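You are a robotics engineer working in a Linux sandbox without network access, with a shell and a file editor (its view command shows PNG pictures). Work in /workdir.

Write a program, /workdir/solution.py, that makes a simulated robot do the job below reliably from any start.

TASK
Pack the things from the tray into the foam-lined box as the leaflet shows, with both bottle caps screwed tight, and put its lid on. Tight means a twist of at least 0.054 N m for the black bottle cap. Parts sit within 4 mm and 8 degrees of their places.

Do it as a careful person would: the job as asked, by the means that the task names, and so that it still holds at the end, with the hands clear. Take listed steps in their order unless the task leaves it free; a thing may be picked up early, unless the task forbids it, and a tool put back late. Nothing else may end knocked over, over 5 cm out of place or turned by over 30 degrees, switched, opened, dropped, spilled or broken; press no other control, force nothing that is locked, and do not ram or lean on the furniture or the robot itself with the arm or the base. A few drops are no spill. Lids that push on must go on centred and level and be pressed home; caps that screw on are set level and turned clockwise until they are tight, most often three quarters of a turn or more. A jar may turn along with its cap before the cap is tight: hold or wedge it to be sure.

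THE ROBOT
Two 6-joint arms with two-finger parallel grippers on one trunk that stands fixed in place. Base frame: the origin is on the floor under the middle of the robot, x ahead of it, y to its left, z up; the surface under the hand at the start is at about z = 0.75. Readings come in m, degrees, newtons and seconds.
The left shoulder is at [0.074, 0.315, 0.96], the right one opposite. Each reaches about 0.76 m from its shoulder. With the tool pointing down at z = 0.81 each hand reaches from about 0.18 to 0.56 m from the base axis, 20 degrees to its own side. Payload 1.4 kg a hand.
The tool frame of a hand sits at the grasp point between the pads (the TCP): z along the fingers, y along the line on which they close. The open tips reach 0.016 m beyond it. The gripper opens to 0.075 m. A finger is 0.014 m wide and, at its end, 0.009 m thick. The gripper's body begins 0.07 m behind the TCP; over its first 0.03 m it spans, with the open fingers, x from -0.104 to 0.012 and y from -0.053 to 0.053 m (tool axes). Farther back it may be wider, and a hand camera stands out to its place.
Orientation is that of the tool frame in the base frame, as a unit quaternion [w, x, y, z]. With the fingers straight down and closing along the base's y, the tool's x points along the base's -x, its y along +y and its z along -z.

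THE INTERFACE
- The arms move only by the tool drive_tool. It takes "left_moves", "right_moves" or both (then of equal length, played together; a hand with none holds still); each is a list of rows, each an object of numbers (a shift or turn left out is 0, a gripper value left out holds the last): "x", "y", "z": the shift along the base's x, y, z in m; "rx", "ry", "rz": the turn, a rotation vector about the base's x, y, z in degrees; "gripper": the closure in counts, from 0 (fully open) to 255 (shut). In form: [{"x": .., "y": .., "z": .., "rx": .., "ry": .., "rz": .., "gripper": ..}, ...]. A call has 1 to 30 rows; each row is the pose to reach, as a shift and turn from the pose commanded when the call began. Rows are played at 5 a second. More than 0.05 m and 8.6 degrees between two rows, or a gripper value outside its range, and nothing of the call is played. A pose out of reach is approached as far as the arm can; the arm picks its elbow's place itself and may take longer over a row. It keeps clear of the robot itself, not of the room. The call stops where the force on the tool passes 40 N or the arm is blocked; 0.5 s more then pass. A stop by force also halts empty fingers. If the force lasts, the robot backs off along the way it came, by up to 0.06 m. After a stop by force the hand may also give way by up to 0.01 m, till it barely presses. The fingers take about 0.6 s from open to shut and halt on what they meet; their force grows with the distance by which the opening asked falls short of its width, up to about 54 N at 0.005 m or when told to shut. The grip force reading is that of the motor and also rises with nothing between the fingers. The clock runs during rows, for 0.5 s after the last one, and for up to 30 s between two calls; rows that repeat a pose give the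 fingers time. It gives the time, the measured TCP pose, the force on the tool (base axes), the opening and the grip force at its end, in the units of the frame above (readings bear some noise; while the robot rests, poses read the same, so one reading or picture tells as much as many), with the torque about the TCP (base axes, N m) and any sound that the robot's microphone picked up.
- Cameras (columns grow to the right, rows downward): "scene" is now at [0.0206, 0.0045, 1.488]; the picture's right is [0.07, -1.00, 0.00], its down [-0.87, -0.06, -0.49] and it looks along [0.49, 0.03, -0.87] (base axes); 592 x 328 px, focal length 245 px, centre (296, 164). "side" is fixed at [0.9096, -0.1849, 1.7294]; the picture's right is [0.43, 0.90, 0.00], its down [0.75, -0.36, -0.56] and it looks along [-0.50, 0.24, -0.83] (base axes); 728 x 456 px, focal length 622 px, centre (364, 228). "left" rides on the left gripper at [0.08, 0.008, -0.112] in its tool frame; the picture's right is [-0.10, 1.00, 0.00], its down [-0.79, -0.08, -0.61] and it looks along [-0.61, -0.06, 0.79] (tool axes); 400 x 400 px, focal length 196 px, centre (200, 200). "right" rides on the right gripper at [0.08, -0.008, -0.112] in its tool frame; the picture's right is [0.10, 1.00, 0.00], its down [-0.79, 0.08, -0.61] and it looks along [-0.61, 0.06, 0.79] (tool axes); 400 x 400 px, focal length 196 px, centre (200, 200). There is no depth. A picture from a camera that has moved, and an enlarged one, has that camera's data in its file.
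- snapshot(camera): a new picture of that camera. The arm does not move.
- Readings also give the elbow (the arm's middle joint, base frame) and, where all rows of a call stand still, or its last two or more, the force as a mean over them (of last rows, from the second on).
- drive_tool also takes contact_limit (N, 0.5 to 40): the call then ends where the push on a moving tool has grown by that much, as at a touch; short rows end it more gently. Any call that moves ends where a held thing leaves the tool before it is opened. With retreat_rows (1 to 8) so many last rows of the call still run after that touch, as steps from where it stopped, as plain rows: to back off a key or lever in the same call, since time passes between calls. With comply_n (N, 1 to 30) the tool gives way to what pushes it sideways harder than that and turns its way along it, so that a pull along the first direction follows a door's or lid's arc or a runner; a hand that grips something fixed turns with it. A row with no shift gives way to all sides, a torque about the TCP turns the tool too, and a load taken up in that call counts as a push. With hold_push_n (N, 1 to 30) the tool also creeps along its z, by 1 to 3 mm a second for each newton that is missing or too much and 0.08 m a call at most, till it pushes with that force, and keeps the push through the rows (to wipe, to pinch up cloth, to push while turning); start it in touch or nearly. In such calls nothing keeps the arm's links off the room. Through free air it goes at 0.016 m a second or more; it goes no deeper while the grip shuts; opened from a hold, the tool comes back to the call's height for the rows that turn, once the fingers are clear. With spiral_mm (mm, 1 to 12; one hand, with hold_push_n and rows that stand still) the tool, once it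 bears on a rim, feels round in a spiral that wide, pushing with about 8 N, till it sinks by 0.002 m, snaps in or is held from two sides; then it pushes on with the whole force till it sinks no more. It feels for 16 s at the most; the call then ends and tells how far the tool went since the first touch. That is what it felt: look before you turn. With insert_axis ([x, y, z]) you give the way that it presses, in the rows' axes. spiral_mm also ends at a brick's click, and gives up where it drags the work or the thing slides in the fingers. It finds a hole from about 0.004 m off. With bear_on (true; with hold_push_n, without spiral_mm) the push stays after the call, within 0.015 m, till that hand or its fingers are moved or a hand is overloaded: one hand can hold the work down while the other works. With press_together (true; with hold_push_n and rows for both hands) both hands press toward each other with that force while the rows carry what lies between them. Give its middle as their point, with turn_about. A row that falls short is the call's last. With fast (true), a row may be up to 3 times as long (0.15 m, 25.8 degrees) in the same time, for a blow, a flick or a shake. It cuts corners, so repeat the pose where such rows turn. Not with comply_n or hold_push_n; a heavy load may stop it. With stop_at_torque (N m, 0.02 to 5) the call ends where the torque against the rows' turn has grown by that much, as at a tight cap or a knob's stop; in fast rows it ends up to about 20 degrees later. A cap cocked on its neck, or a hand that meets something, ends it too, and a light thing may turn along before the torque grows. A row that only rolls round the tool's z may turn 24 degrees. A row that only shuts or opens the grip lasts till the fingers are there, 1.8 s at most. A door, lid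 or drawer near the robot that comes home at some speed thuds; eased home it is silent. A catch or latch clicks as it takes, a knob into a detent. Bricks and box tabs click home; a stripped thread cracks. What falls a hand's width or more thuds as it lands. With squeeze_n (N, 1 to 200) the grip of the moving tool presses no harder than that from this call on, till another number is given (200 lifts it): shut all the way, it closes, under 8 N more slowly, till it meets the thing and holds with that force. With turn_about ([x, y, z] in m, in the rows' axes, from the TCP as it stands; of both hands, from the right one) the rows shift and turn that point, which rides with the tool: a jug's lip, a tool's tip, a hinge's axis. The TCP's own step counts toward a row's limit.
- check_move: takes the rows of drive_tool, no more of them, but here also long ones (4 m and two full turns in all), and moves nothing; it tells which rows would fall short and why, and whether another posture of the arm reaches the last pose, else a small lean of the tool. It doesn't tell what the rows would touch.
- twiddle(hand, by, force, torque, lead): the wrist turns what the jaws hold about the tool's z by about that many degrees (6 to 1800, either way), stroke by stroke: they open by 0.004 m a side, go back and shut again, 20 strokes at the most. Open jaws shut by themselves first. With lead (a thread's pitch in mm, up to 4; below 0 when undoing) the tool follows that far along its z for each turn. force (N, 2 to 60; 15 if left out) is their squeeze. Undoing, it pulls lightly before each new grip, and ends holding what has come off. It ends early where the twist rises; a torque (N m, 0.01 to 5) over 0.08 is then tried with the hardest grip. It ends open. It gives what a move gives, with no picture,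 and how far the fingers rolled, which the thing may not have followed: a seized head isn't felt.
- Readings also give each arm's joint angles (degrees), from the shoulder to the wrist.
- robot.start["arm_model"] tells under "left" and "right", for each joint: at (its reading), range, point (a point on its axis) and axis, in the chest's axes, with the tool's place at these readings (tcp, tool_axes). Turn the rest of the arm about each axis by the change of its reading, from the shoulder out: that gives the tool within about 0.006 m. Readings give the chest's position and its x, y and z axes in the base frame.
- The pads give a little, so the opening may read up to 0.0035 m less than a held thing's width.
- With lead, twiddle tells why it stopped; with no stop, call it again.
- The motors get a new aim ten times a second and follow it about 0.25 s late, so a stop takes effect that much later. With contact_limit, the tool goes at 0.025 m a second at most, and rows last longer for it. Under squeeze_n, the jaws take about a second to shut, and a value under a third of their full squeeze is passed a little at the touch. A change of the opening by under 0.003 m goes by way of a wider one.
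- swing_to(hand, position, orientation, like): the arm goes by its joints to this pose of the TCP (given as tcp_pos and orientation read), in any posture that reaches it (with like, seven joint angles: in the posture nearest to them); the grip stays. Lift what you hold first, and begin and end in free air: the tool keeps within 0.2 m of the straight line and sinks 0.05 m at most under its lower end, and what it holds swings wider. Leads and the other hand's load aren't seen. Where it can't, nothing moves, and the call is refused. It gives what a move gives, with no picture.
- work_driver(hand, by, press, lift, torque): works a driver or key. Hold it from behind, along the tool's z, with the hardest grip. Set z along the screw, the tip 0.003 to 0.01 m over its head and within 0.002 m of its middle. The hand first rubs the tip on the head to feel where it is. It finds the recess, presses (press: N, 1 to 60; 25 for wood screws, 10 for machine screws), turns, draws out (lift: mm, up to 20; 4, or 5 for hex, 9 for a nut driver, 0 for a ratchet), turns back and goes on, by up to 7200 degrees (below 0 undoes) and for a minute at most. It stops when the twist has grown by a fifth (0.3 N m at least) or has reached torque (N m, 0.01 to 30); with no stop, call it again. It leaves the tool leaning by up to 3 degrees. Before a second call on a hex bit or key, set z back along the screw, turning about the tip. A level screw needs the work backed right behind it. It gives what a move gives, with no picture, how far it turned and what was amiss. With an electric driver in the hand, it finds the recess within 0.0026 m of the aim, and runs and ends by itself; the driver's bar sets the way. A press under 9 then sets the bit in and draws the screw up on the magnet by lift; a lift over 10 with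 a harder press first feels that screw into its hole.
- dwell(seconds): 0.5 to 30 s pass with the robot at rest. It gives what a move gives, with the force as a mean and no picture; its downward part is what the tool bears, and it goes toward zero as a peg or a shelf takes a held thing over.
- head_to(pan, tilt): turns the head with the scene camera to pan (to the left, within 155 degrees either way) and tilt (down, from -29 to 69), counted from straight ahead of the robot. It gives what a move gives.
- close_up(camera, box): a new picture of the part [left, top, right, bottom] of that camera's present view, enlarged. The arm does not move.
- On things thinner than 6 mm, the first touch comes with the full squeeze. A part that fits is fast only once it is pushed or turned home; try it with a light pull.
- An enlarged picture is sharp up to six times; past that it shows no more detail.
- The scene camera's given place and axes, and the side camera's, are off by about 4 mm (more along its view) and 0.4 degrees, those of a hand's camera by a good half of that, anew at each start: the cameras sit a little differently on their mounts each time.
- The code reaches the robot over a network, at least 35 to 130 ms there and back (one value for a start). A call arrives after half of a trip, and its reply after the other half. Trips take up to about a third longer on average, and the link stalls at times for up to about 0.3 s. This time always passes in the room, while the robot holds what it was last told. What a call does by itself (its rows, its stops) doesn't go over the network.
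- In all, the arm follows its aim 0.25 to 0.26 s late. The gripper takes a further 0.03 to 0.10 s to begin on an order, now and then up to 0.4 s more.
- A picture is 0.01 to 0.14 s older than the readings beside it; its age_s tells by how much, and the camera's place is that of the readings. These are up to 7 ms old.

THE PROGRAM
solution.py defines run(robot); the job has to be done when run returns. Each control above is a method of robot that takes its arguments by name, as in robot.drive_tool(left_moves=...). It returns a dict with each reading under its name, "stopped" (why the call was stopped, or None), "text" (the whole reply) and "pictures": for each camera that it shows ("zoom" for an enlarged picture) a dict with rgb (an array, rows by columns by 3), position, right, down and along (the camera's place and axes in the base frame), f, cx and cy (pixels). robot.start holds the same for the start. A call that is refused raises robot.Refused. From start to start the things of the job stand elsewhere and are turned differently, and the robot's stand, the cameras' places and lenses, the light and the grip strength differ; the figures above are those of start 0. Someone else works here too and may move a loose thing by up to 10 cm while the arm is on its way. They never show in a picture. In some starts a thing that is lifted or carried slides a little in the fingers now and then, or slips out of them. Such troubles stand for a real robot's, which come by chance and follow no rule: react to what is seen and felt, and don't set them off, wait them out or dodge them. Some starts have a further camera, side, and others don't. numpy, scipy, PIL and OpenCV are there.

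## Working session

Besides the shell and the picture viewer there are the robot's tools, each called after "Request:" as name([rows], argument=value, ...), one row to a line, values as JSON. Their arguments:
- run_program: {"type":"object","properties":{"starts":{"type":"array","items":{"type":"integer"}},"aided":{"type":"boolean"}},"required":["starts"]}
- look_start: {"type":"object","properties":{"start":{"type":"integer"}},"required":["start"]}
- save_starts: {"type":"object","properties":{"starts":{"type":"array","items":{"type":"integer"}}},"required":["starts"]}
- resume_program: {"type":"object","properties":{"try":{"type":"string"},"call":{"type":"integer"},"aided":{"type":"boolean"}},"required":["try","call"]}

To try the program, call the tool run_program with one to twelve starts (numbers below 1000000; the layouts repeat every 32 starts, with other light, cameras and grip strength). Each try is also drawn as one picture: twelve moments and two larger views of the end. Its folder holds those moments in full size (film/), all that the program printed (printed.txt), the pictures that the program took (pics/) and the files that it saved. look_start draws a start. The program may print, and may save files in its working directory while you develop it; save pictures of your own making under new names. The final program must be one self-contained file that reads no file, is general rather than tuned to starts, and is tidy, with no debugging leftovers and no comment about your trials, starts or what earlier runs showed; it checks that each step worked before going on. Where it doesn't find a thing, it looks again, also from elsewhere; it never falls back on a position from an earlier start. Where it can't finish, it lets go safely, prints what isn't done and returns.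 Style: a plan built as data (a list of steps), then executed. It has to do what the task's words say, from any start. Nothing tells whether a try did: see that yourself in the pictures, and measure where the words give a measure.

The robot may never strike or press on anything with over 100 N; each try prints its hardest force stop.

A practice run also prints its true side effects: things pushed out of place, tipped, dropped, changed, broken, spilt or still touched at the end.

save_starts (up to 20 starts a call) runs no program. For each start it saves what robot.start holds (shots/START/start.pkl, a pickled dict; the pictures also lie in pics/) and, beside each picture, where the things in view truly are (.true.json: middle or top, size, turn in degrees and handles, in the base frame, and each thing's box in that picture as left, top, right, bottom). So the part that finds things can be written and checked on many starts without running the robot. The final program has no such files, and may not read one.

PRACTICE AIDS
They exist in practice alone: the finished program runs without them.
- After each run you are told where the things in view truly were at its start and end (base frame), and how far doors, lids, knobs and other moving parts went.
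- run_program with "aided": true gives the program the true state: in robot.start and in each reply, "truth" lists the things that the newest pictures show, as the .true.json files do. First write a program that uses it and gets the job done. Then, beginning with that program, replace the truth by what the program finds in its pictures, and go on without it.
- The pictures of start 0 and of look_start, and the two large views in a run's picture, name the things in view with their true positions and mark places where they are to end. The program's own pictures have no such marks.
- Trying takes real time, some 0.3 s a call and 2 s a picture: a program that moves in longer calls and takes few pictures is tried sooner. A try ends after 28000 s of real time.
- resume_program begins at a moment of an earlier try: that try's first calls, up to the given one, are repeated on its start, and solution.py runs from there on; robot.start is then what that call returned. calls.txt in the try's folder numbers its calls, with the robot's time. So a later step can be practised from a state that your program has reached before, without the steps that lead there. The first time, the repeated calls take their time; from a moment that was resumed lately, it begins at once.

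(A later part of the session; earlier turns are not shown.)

```bash
cd /workdir; cat src/70_job.py
```

```text
# ---------------------------------------------------------------- what is where

CALIBRATION_ANGLES = [  # lean, sideways lean and roll of the tool, in degrees, for the left arm
    (15, 0, 0), (20, 12, -45), (15, -15, -90), (30, 15, -100), (35, -12, -30), (12, 18, 20), (30, -10, 60),
    (15, 12, 100), (8, -18, 85), (45, 0, 10)]
SURVEY_ANGLES = [(0, 0, 0), (10, 0, -90), (10, 0, 90), (25, 0, 0), (30, 0, -70), (30, 0, 70), (5, 0, -110),
                 (5, 0, 110), (40, 0, 20), (10, 0, -40), (10, 0, 40), (40, 0, -20)]
FACING = np.arange(-125, -54, 2.5) * DEG    # how the box may be turned, or its opposite
SURVEY_CHANGES = [(8, -12, 15), (0, 0, 0), (5, 12, -15)]  # so that each survey looks from elsewhere than the last
TABLE = shift(0.5, 0, TABLE_Z), [block(1500, 2500, -100, 0)]
TABLE_LOAD = shift(0.5, 0, TABLE_Z), [block(1500, 2500, 0, 80)]
ROBOT = np.eye(4), [block(326, 870, 0, 863), *(block(146, 120, 0, 1040, x=50, y=y) for y in (-300, 300))]
LEAFLET_SOLIDS = [block(400, 500, 0, 320, x=200, y=-250)]


@dataclass(eq=False)
class Part:
    kind: str
    pose: np.ndarray
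    place: str = None   # the name of its place in the box, once it is there
    turned: float = 0   # for a cap: how far it has been screwed on

    @property
    def shape(self):
        return SHAPES[self.kind]

    @property
    def body(self):
        return self.pose, self.shape.solids

    @property
    def corners(self):
        return apply(self.pose, self.shape.corners)

    def doubt(self, turns_deg, shifts_mm):
        """A spread about and along the base's axes."""
        return lever(inverse(self.pose) @ shift(*self.pose[:3, 3])) @ spread(turns_deg, shifts_mm)


def on_table(pose):
    return standing(*pose[:2, 3], TABLE_Z, yaw_of(pose))


def grid(frame, xs, ys, step):
    """Points that cover a rectangle in a frame's plane."""
    x, y = np.meshgrid(np.arange(*xs, step), np.arange(*ys, step))
    return apply(frame, np.dstack([x, y, 0 * x]))


class Bench:
    """The arms, and what is known of the things on the table."""

    def __init__(self, robot):
        self.robot = robot
        self.arms = {side: Arm(robot, side) for side in ('left', 'right')}
        self.box = self.tray = self.lid = None
        self.lid_place = None   # where the lid lay on the table
        self.false_boxes = []
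        self.parts = []
        self.phantoms = []  # what was taken for a part and turned out to be none
        self.surveys = 0
        self.leaflet_x = None   # the leaflet leans back from here, behind the box and on the right of the tray

    def holder(self):
        return next((arm for arm in self.arms.values() if arm.part), None)

    def holder_of(self, part):
        return next((arm for arm in self.arms.values() if arm.part is part), None)

    def loose(self, kind=None):
        """The parts that are neither packed nor held."""
        return [part for part in self.parts if not part.place and not self.holder_of(part) and kind in (None, part.kind)]

    def packed(self, place):
        return next((part for part in self.parts if part.place == place), None)

    def missing(self):
        """The kind of each part that has not been found."""
        wanted = Counter(place.kind for place in PLACES.values()) - Counter(part.kind for part in self.parts)
        return [kind for kind in COLOURS for _ in range(wanted[kind])]

    def leaflet(self):
        return shift(self.leaflet_x, self.tray[Y, 3] - 0.18, TABLE_Z) @ turn(Y, 25 * DEG), LEAFLET_SOLIDS

    def things(self, *without):
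        """The box, the tray and the parts that no hand holds."""
        return [(self.box, box_shape().solids), (self.tray, TRAY_SOLIDS),
                *(part.body for part in self.parts if part not in without and not self.holder_of(part))]

    def obstacles(self, *without):
        """All that is known to stand about."""
        return [TABLE, ROBOT] + ([] if self.tray is None else [self.leaflet(), *self.things(*without)])

    def blockers(self, *without):
        """All that is known to block a view."""
        held = [(arm.tool @ arm.held, arm.part.shape.solids) for arm in self.arms.values() if arm.part not in (None, *without)]
        return self.things(*without) + held

    def surroundings(self):
        """The obstacles for long moves, which keep above whatever may stand on the table unseen."""
        return self.obstacles() + [TABLE_LOAD]

    def park(self, *arms):
        for arm in arms or self.arms.values():
            if abs(arm.joints - arm.rest).max() > 3 * DEG:
                arm.travel(arm.rest, self.surroundings())

    def call(self, arm):
        """Makes room for an arm."""
        self.park(*(other for other in self.arms.values() if other is not arm))
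        return arm

    # ------------------------------------------------------------ the box, the tray and the lid

    def overview(self, camera):
        self.park()
        return View(self.robot.snapshot(camera=camera)['pictures'][camera])

    def spot(self, shape, views, middle, reach, yaws, other_than=()):
        """Finds a large thing that stands level, within some reach of a point."""
        guesses = [guess for view in views for guess in sweep(shape, view, middle, reach, yaws, 4 * MM, 6)]
        fits = [refine(shape, guess, views, spread((0, 0, 5), (20, 20, 3)), 4 * MM) for guess in guesses]
        found = max(fits, key=lambda one: one.support * one.count / (one.count + 50)
                    - any(np.less(gap(one.pose, pose), (0.02, 10 * DEG)).all() for pose in other_than))
        LOG('spot', round(found.support, 2), found.count, found.pose[:3, 3], yaw_of(found.pose) / DEG)
        return found

    def prepare(self):
        """Finds the box and the tray with the fixed cameras, and calibrates both arms against the box."""
        shape, facings = box_shape(spacing=6), np.r_[FACING, FACING + np.pi]
        views = {camera: self.overview(camera) for camera in ('scene', 'side') if camera in self.robot.start['pictures']}
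        boxes = {camera: self.spot(shape, [view], (0.42, -0.05, TABLE_Z), (0.25, 0.35), facings, self.false_boxes)
                 for camera, view in views.items()}
        camera, found = max(boxes.items(), key=lambda item: item[1].support)
        self.box = on_table(found.pose)
        self.leaflet_x = apply(self.box, BOX.corners)[:, X].max()
        trays = [self.spot(TRAY, [view], self.box[:3, 3] + [0.05, 0.33, 0], (0.15, 0.13), np.arange(-15, 16, 1.5) * DEG)
                 for view in views.values()]
        self.tray = on_table(max(trays, key=lambda tray: tray.support).pose)
        for side in ('right', 'left'):
            good = self.calibrate(self.arms[side])
            again = refine(shape, found.pose, [self.overview(camera)], spread(0.05, 0.3), 1 * MM)
            LOG('still', round(found.support, 2), round(again.support, 2))
            if again.support < found.support - 0.07:
                raise Lost('the box was moved')
            if not good:
                self.false_boxes = [self.box]
                raise Trouble(f'the {side} camera has not seen enough of the box')

    def look_about(self, arm, middle):
        """Pictures from a hand's camera of what lies round a point."""
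        return self.tour(arm, grid(shift(*middle), (-0.18, 0.181), (-0.18, 0.181), 0.06).reshape(-1, 3) + [0, 0, 0.04], 3)

    def find_lid(self):
        """Finds the lid on the table: near its last place or, at first, on the right of the box."""
        middle = self.lid_place[:3, 3] if self.lid else self.box[:3, 3] - [0, 0.35, 0]
        found = self.spot(LID, self.look_about(self.arms['right'], middle), middle, (0.2, 0.2), np.arange(-180, 0, 2.5) * DEG)
        if found.support < 0.5:
            raise Trouble('the lid was not found')
        if not self.lid:
            self.lid = Part('lid', None)
            self.parts.append(self.lid)
        self.lid.pose = self.lid_place = on_table(found.pose)

    def follow_box(self):
        """Finds the box anew; tells whether it has been moved."""
        views = self.look_about(self.arms['left' if self.arms['right'].part else 'right'], self.box[:3, 3])
        found = self.spot(self.box_edges(6), views, self.box[:3, 3], (0.14, 0.14), yaw_of(self.box) + np.arange(-45, 46, 2.5) * DEG)
        LOG('follow', D(self.box, found.pose))
        if found.support < 0.5:
            raise Trouble('the box was not found')
        before = self.box
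        self.move_box(on_table(found.pose))
        return gap(before, self.box)[0] > 0.008

    def box_edges(self, spacing):
        return box_shape(frozenset(part.place for part in self.parts), spacing)

    def move_box(self, pose):
        for part in self.parts:
            if part.place:
                part.pose = pose @ inverse(self.box) @ part.pose
        self.box = pose

    def fit_box(self, views, near, sigma):
        """The box's pose as it shows round a pose near which the hand is to work."""
        found = fit(self.box_edges(3), self.box, views, lever(inverse(self.box) @ near) @ sigma, self.blockers()[1:])
        LOG(' box', round(found.support, 2), found.count, D(near, found.pose @ inverse(self.box) @ near))
        [SHOW(view, box_shape(), found.pose) for view in views]
        if found.count > 25 and found.support < 0.6:
            raise Lost('the box is not where it was')
        return found.pose

    def check_box(self, views, near, sigma):
        self.move_box(self.fit_box(views, near, sigma))

    def calibrate(self, arm):
        """Learns how far an arm's readings are off, from pictures of the box; tells whether enough of them agree."""
        self.call(arm).model = ArmModel(arm.side, arm.model.mount)
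        mirror = np.array([1, 1, 1] if arm.side == 'left' else [1, -1, -1])
        points = apply(self.box, [(x * MM, y * MM, FOAM_TOP * MM) for x, y, *_ in POCKETS.values()])
        misfits = np.zeros(0)
        for angles in CALIBRATION_ANGLES:
            doubt = 1 / (1 + len(misfits))
            tool = arm.vantage(points, mirror * angles, 0.875 + 0.075 * doubt + np.array([0, 0.03, 0.06]),
                               self.surroundings(), 0.03 + 0.05 * doubt, (4 + 12 * doubt) * DEG)
            if tool is None:
                continue
            arm.travel(tool, self.surroundings(), opening=0, margin=0.03 + 0.03 * doubt)
            view = arm.look()
            found = align(box_shape(), self.box, view, int(15 + 45 * doubt))
            if found.support > 0.55:
                arm.model.learn(arm.joints, view.pose, found, self.box)
                misfits = arm.model.solve()
        LOG('cal', arm.side, misfits.round(1))
        return (misfits < 2).sum() >= 6

    # ------------------------------------------------------------ the parts

    def tour(self, arm, points, count):
        """Pictures from several sides that between them show the points."""
        views, need = [], np.ones(len(points))
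        for angles in np.array(SURVEY_ANGLES[:count]) + SURVEY_CHANGES[self.surveys % len(SURVEY_CHANGES)]:
            tool = self.call(arm).vantage(points, angles, [0.87, 0.9, 0.93], self.surroundings(), 0.025, 4 * DEG, need)
            if tool is not None:
                arm.travel(tool, self.surroundings(), opening=0)
                views.append(arm.look())
                views[-1].blockers += [(arm.tool @ arm.held, arm.part.shape.solids)] if arm.part else []
                near = np.linalg.norm(points - views[-1].pose[:3, 3], axis=1) < 0.36
                need[views[-1].sees(points) & near] *= 0.35
        return views

    def ground(self, points):
        """The points, put on what lies under them."""
        heights = np.full(points.shape[:-1], TABLE_Z)
        for pose, half, height in ((self.tray, TRAY.high, TRAY_FLOOR), (self.lid.pose, LID.high, LID_TOP),
                                   (self.box, BOX.high, FOAM_TOP)):
            heights[(abs(apply(inverse(pose), points)) < half)[..., :2].all(-1)] = TABLE_Z + height * MM
        return np.concatenate([points[..., :2], heights[..., None]], -1)

    def survey(self):
        """Makes sure of the parts that are known and seeks the others: about the tray, then the box, then the lid."""
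        left, right = self.arms.values()
        self.surveys += 1
        area = self.tray, (-0.22, 0.33), (-0.19, 0.31)
        views = self.tour(left, grid(*area, 0.06).reshape(-1, 3) + [0.03, 0.03, 0.03], 12)
        self.place_tray(views)
        grey = tone_of(views, grid(self.tray, (-0.16, 0.16), (-0.14, 0.14), 0.01), 'tray')
        self.seek(left, views, grey, area, [(self.box, BOX.solids)])
        if self.missing():
            area = self.box, (-0.22, 0.22), (-0.2, 0.2)
            views = self.tour(left, grid(*area, 0.06).reshape(-1, 3) + [0, 0, 0.03], 9)
            self.seek(left, views, grey, area, [(self.box, box_shape().solids)])
        if self.missing() or any(part is not self.lid and part.pose[Y, 3] < self.box[Y, 3] for part in self.loose()):
            area = self.lid.pose, (-0.25, 0.25), (-0.2, 0.2)
            views = self.tour(right, grid(*area, 0.06).reshape(-1, 3) + [0, 0, 0.03], 9)
            grey = tone_of(views, grid(self.lid.pose @ shift(z=LID_TOP * MM), (-0.13, 0.13), (-0.09, 0.09), 0.01), 'white')
            self.seek(right, views, grey, area, [(self.box, BOX.solids)])
        self.phantoms = []
        if self.missing():
            raise Trouble('not found: ' + ', '.join(self.missing()))

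    def place_tray(self, views):
        fits = []
        for x, y in ((0, 0), (0.035, 0), (-0.035, 0), (0, 0.035), (0, -0.035), (0.07, 0), (-0.07, 0)):
            fits.append(fit(TRAY, self.tray @ shift(x, y), views, spread((0.1, 0.1, 1.5), (12, 12, 1)), self.blockers()[2:]))
            LOG('tray', round(fits[-1].support, 2), fits[-1].count, D(self.tray, fits[-1].pose))
            if fits[-1].support > 0.72:
                break
        self.tray = on_table(max(fits, key=lambda found: found.support).pose)

    def seek(self, arm, views, grey, area, known):
        """Forgets the loose parts that the views show to be gone, and adds the missing ones that they show."""
        for part in self.loose():
            found = self.glance(part, [view for view in views if Search.distance(view, part.pose[:3, 3]) < 0.4])
            if found.count > 60 and found.support < 0.45:
                LOG('gone', part.kind, found.support, found.count)
                self.forget(part)
        if not self.missing():
            return
        search = Search(views, grey, self.ground(grid(*area, SEARCH_CELL)))
        for body in known + [part.body for part in self.parts if not self.holder_of(part)]:
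            search.exclude(*body)
        for sure in (True, False, False):
            for kind in self.missing():
                mark, pose = search.best(kind, False, self.phantoms)
                if mark < 0.8 and not sure:
                    mark, pose = max((mark, pose), search.best(kind, True, self.phantoms), key=lambda one: one[0])
                LOG('seek', kind, sure, round(mark, 2), pose[:3, 3], pose[2, 2].round(1))
                part = Part(kind, pose)
                if mark > 0.8 if sure else mark > 0.6 and self.confirm(arm, part):
                    self.parts.append(part)
                    search.exclude(*part.body)

    def study(self, arm, part):
        """Enlarged pictures of a part from three sides."""
        views = []
        for angles in SURVEY_ANGLES[:6]:
            tool = self.call(arm).vantage(part.corners, angles, [0.87, 0.9, 0.93], self.surroundings(), 0.025, 4 * DEG)
            if tool is not None and len(views) < 3:
                arm.travel(tool, self.surroundings())
                views.append(arm.look(part.corners, 0.02))
        return views

    def confirm(self, arm, part):
        """Whether pictures from close by, each judged by itself, show a part that may be there."""
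        views = self.study(arm, part)
        part.pose = fit(part.shape, part.pose, views, part.doubt((1, 1, 4), (3, 3, 1)), self.blockers()).pose
        fits = [fit(part.shape, part.pose, [view], part.doubt((0.5, 0.5, 1.5), (1.5, 1.5, 1)), self.blockers()) for view in views]
        LOG('confirm', part.kind, [(round(float(found.support), 2), found.count) for found in fits], part.pose[:3, 3])
        if sum((found.support - 0.5) * found.count for found in fits) > 0:
            return True
        self.phantoms.append(part)
        return False

    def glance(self, part, views):
        return refine(part.shape, part.pose, views, part.doubt((0.3, 0.3, 1.5), (2, 2, 1)), 2 * MM, self.blockers(part))

    def sight(self, arm, part, turns_deg, shifts_mm, border=0.01):
        """Looks at a part where it rests and brings its pose up to date, unless it is hidden."""
        view = arm.look(part.corners, border)
        found = fit(part.shape, part.pose, [view], part.doubt(turns_deg, shifts_mm), self.blockers(part))
        LOG(' sight', round(found.support, 2), found.count, D(part.pose, found.pose))
        SHOW(view, part.shape, found.pose)
        if found.support > 0.36 and found.count > 15:
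            part.pose = found.pose
        elif found.count > 30:
            self.forget(part)
            raise Lost(f'the {part.kind} is not where it was')

    def forget(self, part):
        """Leaves a part to be sought anew."""
        if part is not self.lid and not part.place:
            self.parts.remove(part)

    def check_around(self, arm):
        """Makes sure that the things under a hand, which it must keep clear of, have not been moved."""
        view = arm.look()
        found = refine(self.box_edges(4), self.box, [view], spread(0.5, 3), 3 * MM, self.blockers()[1:])
        LOG(' around box', round(found.support, 2), found.count)
        if found.count > 100 and found.support < 0.4:
            raise Lost('the box is not where it was')
        for part in self.loose():
            if np.linalg.norm(part.pose[:2, 3] - arm.tool[:2, 3]) < 0.2:
                found = self.glance(part, [view])
                if found.count > 25 and found.support < 0.45:
                    wide = found.support
                    view_of_it = arm.look(part.corners, 0.02)
                    found = fit(part.shape, part.pose, [view_of_it], part.doubt((0.5, 0.5, 3), (3, 3, 2)), self.blockers(part))
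                    LOG(' around', part.kind, round(wide, 2), round(found.support, 2), found.count)
                    if found.count > 25 and found.support < 0.33:
                        self.forget(part)
                        raise Lost(f'the {part.kind} is not where it was')
```

```bash
cd /workdir; cat src/55_move.py src/50_arm.py src/45_room.py
```

```text
CALMING_ROWS = 5    # after a long move the hand sways on for a moment, though its readings stand still


def attitude(shoulder, x, y, z, lean, sideways, roll):
    """Tool poses at these points, leaning away from the shoulder and to the side, and rolled."""
    bearing = np.arctan2(y - shoulder[1, 3], x - shoulder[0, 3])
    return shift(x, y, z) @ turn(Z, bearing) @ turn(Y, -lean) @ turn(X, sideways) @ turn(Z, roll) @ POINT_DOWN


def subdivide(waypoints, pace=1.0):
    """Joint angles along straight legs between the waypoints, in steps that one row can take."""
    path = []
    for a, b in zip(waypoints, waypoints[1:]):
        steps = np.diff(forward(np.linspace(a, b, 21)), axis=0)
        shifts = np.linalg.norm(steps[:, :3, 3], axis=1).max() / 0.042
        turns = np.linalg.norm(steps[:, :3, :3], axis=(1, 2)).max() / np.sqrt(2) / (7.4 * DEG)
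        path += list(np.linspace(a, b, int(20 * max(shifts, turns) / pace) + 2)[1:])


class Arm:
    """Moves one arm to true poses and takes pictures with its camera."""

    def __init__(self, robot, side):
        self.robot, self.side = robot, side
        self.lens = robot.start['pictures'][side]
        self.model = ArmModel(side, inverse(read_pose(robot.start, side)) @ camera_pose(self.lens))
        self.aim = self.joints = read_joints(robot.start, side)
        self.heading = np.zeros(6)
        self.droop = np.zeros(6)        # what is added to the aim to bear the load
        self.rest = np.array([55 if side == 'left' else -55, 4, 14, -33, 0, 0]) * DEG
        self.part = self.held = None    # what the hand carries, and its pose in the tool's frame
        self.taken = []                 # the poses in that frame at which it may have been taken
        self.mishaps = []               # tool poses at which something went wrong
        self.read(robot.start)

    def read(self, reply):
        motors, self.reading = read_joints(reply, self.side), read_pose(reply, self.side)
        self.joints = np.clip(self.joints, motors - PLAY, motors + PLAY)
        self.opening = reply[self.side + '_opening']
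        self.force = np.array(reply[self.side + '_ft_force'])
        self.torque = np.array(reply[self.side + '_ft_torque'])
        self.text = reply['text']

    @property
    def tool(self):
        return self.model.tool(self.joints)

    @property
    def empty(self):
        """Whether the shut fingers have nothing between them."""
        return self.opening < 0.0012

    @contextmanager
    def trying(self, tool):
        """Remembers a tool pose if there is trouble at it, so that others are preferred from then on."""
        try:
            yield
        except Lost:
            raise
        except Trouble:
            self.mishaps.append(tool)
            raise

    def shyness(self, tools):
        """What tool poses cost for being like those at which there was trouble."""
        return sum(3 * np.exp(-((tools - tool)[..., :3, :] ** 2).sum(-2) @ [8, 8, 8, 2000]) for tool in self.mishaps)

    def hand(self):
        return hand_solids(round(self.opening / MM))

    def send(self, rows, opening=None, **options):
        """Plays rows of shifts and turns; gives the reason if the arm was stopped."""
        rows = [dict(zip(('x', 'y', 'z', 'rx', 'ry', 'rz'), map(float, row))) for row in rows]
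        if opening is not None:
            rows[0]['gripper'] = float(np.clip(255 * (1 - opening / WIDEST), 0, 255))
        reply = self.robot.drive_tool(**{self.side + '_moves': rows}, **options)
        self.read(reply)
        return reply['stopped'] or ('out of reach' if 'out of reach' in reply['text'] else None)

    def drive(self, path, opening=None, gain=0.7, **options):
        """Takes the joints through the rows of a path; gives the reason if the arm was stopped.

        Each aim is set ahead by the joints' friction and play. By the gain, what is still missed goes into later aims.
        """
        if np.isnan(path).any():
            raise Trouble(f'the {self.side} arm cannot reach that far')
        for first in range(0, len(path), 26):
            part, headings = np.array(path[first:first + 26]), [self.heading]
            for step in np.diff([self.joints, *part], axis=0):
                headings.append(np.clip(headings[-1] + step / (0.12 * DEG), -1, 1))
            aims = part + (FRICTION + PLAY) * headings[1:]
            before, poses = forward(self.aim + self.droop), forward(subdivide([self.aim, *aims], 1.13) + self.droop)
            turns = to_step(poses @ inverse(before))[:, :3] / DEG
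            stopped = self.send(np.c_[poses[:, :3, 3] - before[:3, 3], turns], opening, **options)
            if stopped:
                self.aim, self.heading, self.droop = self.joints, np.zeros(6), np.zeros(6)
                return stopped
            miss = gain * (self.joints - part[-1])
            self.aim, self.heading, self.droop = aims[-1] + miss, headings[-1], (self.droop - miss) * bool(self.part)
        return None

    def settle(self, tool, tolerance):
        """Corrects the arm until the tool is at a pose, asking less the longer it takes; tells whether it got there."""
        for slack in (1, 1, 1, 1.2, 1.4, 1.7, 2, 2.5, 3):
            distance, angle = gap(self.tool, tool)
            if distance + 0.05 * angle < slack * tolerance:
                return True
            self.drive(subdivide([self.joints, self.model.joints(tool)]), gain=0.6)
        return gap(self.tool, tool)[0] < 4 * tolerance

    def grip(self, opening, squeeze=200):
        self.send([np.zeros(6)], opening, squeeze_n=squeeze)

    def column(self, tool, height, step=0.02, **options):
        """Goes straight up or down to some height above a tool pose, and at once onto that line."""
        now = self.tool[2, 3] - tool[2, 3]
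        heights = np.linspace(now, height, int(abs(height - now) / step) + 2)[1:]
        path = self.model.joints(self.above(tool, np.r_[heights, height]))
        return self.drive(subdivide([self.joints, *path]), **options)

    def ease(self, tool, *heights):
        """Steps down toward a tool pose; tells whether the way was free.

        As no joint has to turn back, the hand keeps well to its line.
        """
        for height in heights:
            way = self.tool[Z, 3] - tool[Z, 3] - height
            if way > 0.0015:
                self.column(tool, height, max(way / 3.5, 0.0015), gain=0.6)
            if self.tool[Z, 3] - tool[Z, 3] - height > 0.015:
                return False
        return True

    def rise(self):
        """Goes straight up from where the hand has worked, slowly at first."""
        tool = self.tool
        self.column(tool, 0.025, 0.01)
        self.column(tool, LIFT)
        self.settle(self.above(tool, LIFT), 0.004)

    def room(self, tools, obstacles, enough=0.03):
        """The clearance of the hand and its load at each of the tool poses."""
        room = clearance(self.hand(), tools, obstacles, enough)
        return np.minimum(room, clearance(self.part.shape.solids, tools @ self.held, obstacles, enough)) if self.part else room

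    def above(self, tools, height):
        """The tool poses raised by some height; where that is out of reach, leaning out just enough."""
        tools = shift(z=height) @ tools
        bearing = np.arctan2(*(tools[..., :2, 3] - self.model.shoulder[:2, 3]).T[::-1])
        pivot = shift(*tools[..., :3, 3].T) @ turn(Z, bearing)
        result = tools
        for lean in np.arange(1, 250 * np.max(height), 1.5) * DEG:
            short = (self.model.leeway(result, slice(1, 4)) < 3 * DEG) & (lean < 250 * DEG * np.asarray(height))
            if not short.any():
                break
            result = np.where(short[..., None, None], pivot @ turn(Y, -lean) @ inverse(pivot) @ tools, result)
        return result

    def raised(self, joints, level):
        """Joint angles that lift the tool to some level, if it is lower and that can be reached."""
        tool = self.model.tool(joints)
        tool = self.above(tool, max(level - tool[2, 3], 0))
        return self.model.joints(tool) if self.model.leeway(tool) > 0 else joints

    def travel(self, goal, obstacles, opening=None, margin=0.02):
        """Goes to a tool pose, or to given joint angles, by a way that is clear."""
        start, end = self.joints, goal if goal.ndim == 1 else self.model.joints(goal)
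        if np.isnan(end).any():
            raise Trouble('a pose is out of reach')
        ends = self.model.tool(np.array([start, end]))
        tucked = [np.r_[joints[0], self.rest[1:5], joints[5]] for joints in (start, end)]
        ways = [[]]
        for height in (0.89, 0.92, 0.96):
            up, over = self.raised(start, height), self.raised(end, height)
            ways += [[up], [over], [up, over]]
        ways += [[up, tucked[0], over], [up, tucked[1], over], [up, *tucked, over]]
        rooms = self.room(ends, obstacles)
        for slope, way in itertools.product((0.15, 0), ways):
            tools = self.model.tool(subdivide([start, *way, end], 0.4))
            needed = 0.8 * rooms - 1 * MM + slope * np.linalg.norm(tools[:, None, :3, 3] - ends[:, :3, 3], axis=2)
            if (self.room(tools, obstacles, margin) >= np.minimum(needed.min(1), margin)).all():
                stopped = self.drive(subdivide([start, *way, *[end] * (1 + CALMING_ROWS)]), opening)
                if stopped and gap(self.tool, ends[1])[0] > (0.03 if stopped == 'out of reach' else 0.01):
                    raise Trouble(f'the {self.side} arm was stopped: {stopped}')
                return
        raise Trouble(f'the {self.side} arm has no clear way')

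    def look(self, points=None, border=0.01):
        """A picture from the hand's camera, taken at rest; with points, enlarged to show them and a border."""
        for attempt in range(3):
            if attempt:
                self.send([np.zeros(6)])
            pose = self.tool @ self.model.camera_in_tool()
            if points is None:
                picture = self.robot.snapshot(camera=self.side)['pictures'][self.side]
            else:
                picture = self.robot.close_up(camera=self.side, box=self.frame(pose, points, border))['pictures']['zoom']
            if gap(self.reading, camera_pose(picture) @ inverse(self.model.mount))[0] < 2.2 * MM:
                break
        return View(picture, pose, [(self.tool, self.hand()[:10])])

    def frame(self, camera, points, border):
        whole = View(self.lens, camera)
        width = whole.rgb.shape[1]
        pixels = whole.project(points).clip(0, width)
        distance = np.linalg.norm(np.mean(points, 0) - camera[:3, 3])
        size = int(np.clip(np.ptp(pixels, axis=0).max() + 2 * border * whole.focal / distance, width / 5, width))
        left, top = np.clip((pixels.min(0) + pixels.max(0) - size) / 2, 0, width - size).astype(int).tolist()
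        return [left, top, left + size, top + size]

    def vantage(self, points, angles, heights, obstacles, margin, leeway, weights=1.0):
        """A tool pose with the given lean, sideways lean and roll from which the points show best."""
        middle = points.mean(0)
        offsets = np.arange(-0.33, 0.331, 0.03)
        x, y, z = (axis.ravel() for axis in np.meshgrid(middle[0] + offsets, middle[1] + offsets, heights))
        tools = attitude(self.model.shoulder, x, y, z, *(np.array(angles) * DEG))
        wrists = apply(tools, (-0.044, 0, -0.1663))[:, 0]
        ahead = np.linalg.norm(wrists[:, :2] - self.model.shoulder[:2, 3], axis=1) > 0.2
        tools = tools[(self.model.leeway(tools) > leeway) & ahead & (np.minimum(x, wrists[:, 0]) > 0.18)]
        cameras = tools @ self.model.camera_in_tool()
        local = apply(inverse(cameras), points)
        u, v = abs(local[..., 0] / local[..., 2]), local[..., 1] / local[..., 2]
        free = np.min([0.95 - u, v + 0.95, 0.35 - v, u - v - 0.2, local[..., 2]], 0)
        distance = np.linalg.norm(local, axis=2)
        steepness = (cameras[:, None, 2, 3] - points[:, 2]) / distance
        score = (np.clip(free / 0.15, 0, 1) * steepness ** 2 / np.sqrt(distance) * weights).sum(1)
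        best = np.argsort(-score)[:200]
        clear = best[(score[best] > 0) & (self.room(tools[best], obstacles, margin) >= margin)]
        return tools[clear[0]] if len(clear) else None


# ---------------------------------------------------------------- the arms

OFFSET, BASE, MOUNT, SAG = slice(0, 6), slice(6, 12), slice(12, 18), slice(18, 24)
USUAL_ERRORS = np.r_[np.zeros(7), -0.7, np.zeros(10), 0, 0.05, 0.09, 0.35, 1.08, 0] * DEG
ERROR_SIGMA = np.r_[np.array([0.7, 0.7, 1, 4, 3, 4]) * DEG, np.diag(spread(0.4, (15, 6, 6))), np.diag(spread(0.25, 2.5)),
                    np.array([0.01, 0.04, 0.06, 0.25, 0.25, 0.1]) * DEG]
PICTURE_SIGMA = spread(0.08, 0.4)
PLAY = np.array([0.095, 0.045, 0.025, 0.025, 0.025, 0.065]) * DEG   # by which a link trails its motor
FRICTION = np.array([0.11, 0.23, 0.18, 0.16, 0.12, 0.18]) * DEG     # by which a motor trails its aim


class ArmModel:
    """Where the tool and its camera truly are at given joint readings."""

    def __init__(self, side, mount):
        self.shoulder, self.mount = SHOULDER[side], mount
        self.errors = USUAL_ERRORS.copy()
        self.covariance = np.diag(ERROR_SIGMA ** 2)
        self.sightings = []

    def tool(self, joints, errors=None):
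        errors = self.errors if errors is None else errors
        true = joints + errors[OFFSET] + errors[SAG] * weight_torques(joints)
        return self.shoulder @ to_pose(errors[BASE]) @ forward(true)

    def camera_in_tool(self, errors=None):
        return self.mount @ to_pose((self.errors if errors is None else errors)[MOUNT])

    def joints(self, tool):
        """The readings at which the tool is truly at these poses."""
        joints = backward(inverse(self.shoulder @ to_pose(self.errors[BASE])) @ tool) - self.errors[OFFSET]
        return joints - self.errors[SAG] * weight_torques(joints)

    def leeway(self, tool, which=slice(0, 6)):
        """The angle by which the joints stay inside their limits; negative where a pose can't be reached.

        The elbow has to stay bent, both as it is read and as it is without the shift of the base.
        """
        true = backward(inverse(self.shoulder @ to_pose(self.errors[BASE])) @ tool)
        low, high = true - np.maximum(self.errors[OFFSET], 0), true - np.minimum(self.errors[OFFSET], 0)
        limits = np.minimum(low - JOINT_LOW, JOINT_HIGH - high)[..., which].min(-1)
        elbow = np.minimum(low[..., 2], backward(inverse(self.shoulder) @ tool)[..., 2] + 10 * DEG)
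        return np.nan_to_num(np.min([limits, (elbow + 60 * DEG) / 2, low[..., 1] + 32 * DEG], 0), nan=-1.0)

    def learn(self, joints, camera, found, landmark):
        """Takes in a fit of a landmark, seen by a camera that was thought to be at the given pose."""
        seen = inverse(camera) @ found.pose
        shake = lever(inverse(seen)) @ PICTURE_SIGMA
        noise = shake @ shake.T + inverse(found.information + inverse(spread(20, 100) ** 2))
        self.sightings.append((joints, seen, np.linalg.cholesky(inverse(noise)).T, landmark))

    def solve(self):
        """Fits the errors to all sightings and gives each one's misfit, in standard deviations."""
        joints, seen, weights, landmarks = map(np.array, zip(*self.sightings))

        def misfit(errors):
            camera = self.tool(joints, errors) @ self.camera_in_tool(errors)
            return (weights @ to_step(inverse(camera @ seen) @ landmarks)[..., None])[..., 0]

        for step in range(6):
            residual = misfit(self.errors)
            slopes = np.stack([(misfit(self.errors + 1e-6 * e) - residual) / 1e-6 for e in np.eye(24)], -1)
            size = np.sqrt((residual ** 2).mean(1))
            trust = np.repeat(1 / (1 + (size / max(2, 2 * np.median(size))) ** 2) ** 2, 6)
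            slopes = slopes.reshape(-1, 24)
            self.covariance = inverse(slopes.T * trust @ slopes + np.diag(ERROR_SIGMA ** -2))
            pull = slopes.T * trust @ residual.ravel() + (self.errors - USUAL_ERRORS) / ERROR_SIGMA ** 2
            self.errors = self.errors - self.covariance @ pull
        return size


def read_pose(reply, side):
    w, x, y, z = reply[side + '_orientation']
    pose = shift(*reply[side + '_tcp_pos'])
    pose[:3, :3] = Rotation.from_quat([x, y, z, w]).as_matrix()
    return pose


def read_joints(reply, side):
    joints = backward(inverse(SHOULDER[side]) @ read_pose(reply, side))
    if np.isnan(joints).any():
        q, sign = reply[side + '_joint angles'], 1 if side == 'left' else -1
        joints = np.array([-sign * q[0], q[1], q[3] - 90, q[4] - 90, sign * (q[5] - 90), sign * q[6]]) * DEG
    return joints


# ---------------------------------------------------------------- keeping clear of things

@cache
def directions(solid):
    """The distinct directions of a solid's faces and of its edges."""
    def distinct(vectors):
        same = abs(vectors @ vectors.T) > 0.999
        return vectors[~np.tril(same, -1).any(1)]
    return distinct(solid.planes[:, :3]), distinct(unit([b - a for a, b, *_ in solid.edges()]))


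def separation(solid, poses, half):
    """The widest gap along any axis between a solid, at each pose, and a block about the origin."""
    faces, edges = (vectors @ np.swapaxes(poses[:, :3, :3], 1, 2) for vectors in directions(solid))
    crossed = np.cross(edges[:, :, None], np.eye(3)).reshape(len(poses), -1, 3)
    axes = unit(np.concatenate([np.broadcast_to(np.eye(3), (len(poses), 3, 3)), faces, crossed + [0, 0, 1e-9]], 1))
    extent = axes @ np.swapaxes(apply(poses, solid.corners), 1, 2)
    return (np.maximum(extent.min(2), -extent.max(2)) - abs(axes) @ half).max(1) - solid.radius


def clearance(solids, poses, obstacles, enough=0.03):
    """The least distance from solids, at each of the poses, to the bounds of (pose, solids) obstacles."""
    poses = np.asarray(poses).reshape(-1, 4, 4)
    least = np.full(len(poses), enough)
    blocks = [(pose @ shift(*solid.middle), solid.half) for pose, group in obstacles for solid in group]
    if not blocks or not len(poses):
        return least
    into, halves = inverse(np.array([pose for pose, _ in blocks])), np.array([half for _, half in blocks])
    for solid in solids:
        middles = apply(into, apply(poses, solid.middle)[:, 0])
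        bounds = np.linalg.norm(np.maximum(abs(middles) - halves[:, None], 0), axis=2) - solid.reach
        for i in np.argsort(bounds.min(1)):
            near = (bounds[i] < least) & (least > 0)
            if near.any():
                least[near] = np.minimum(least[near], separation(solid, into[i] @ poses[near], halves[i]))
    return least
```

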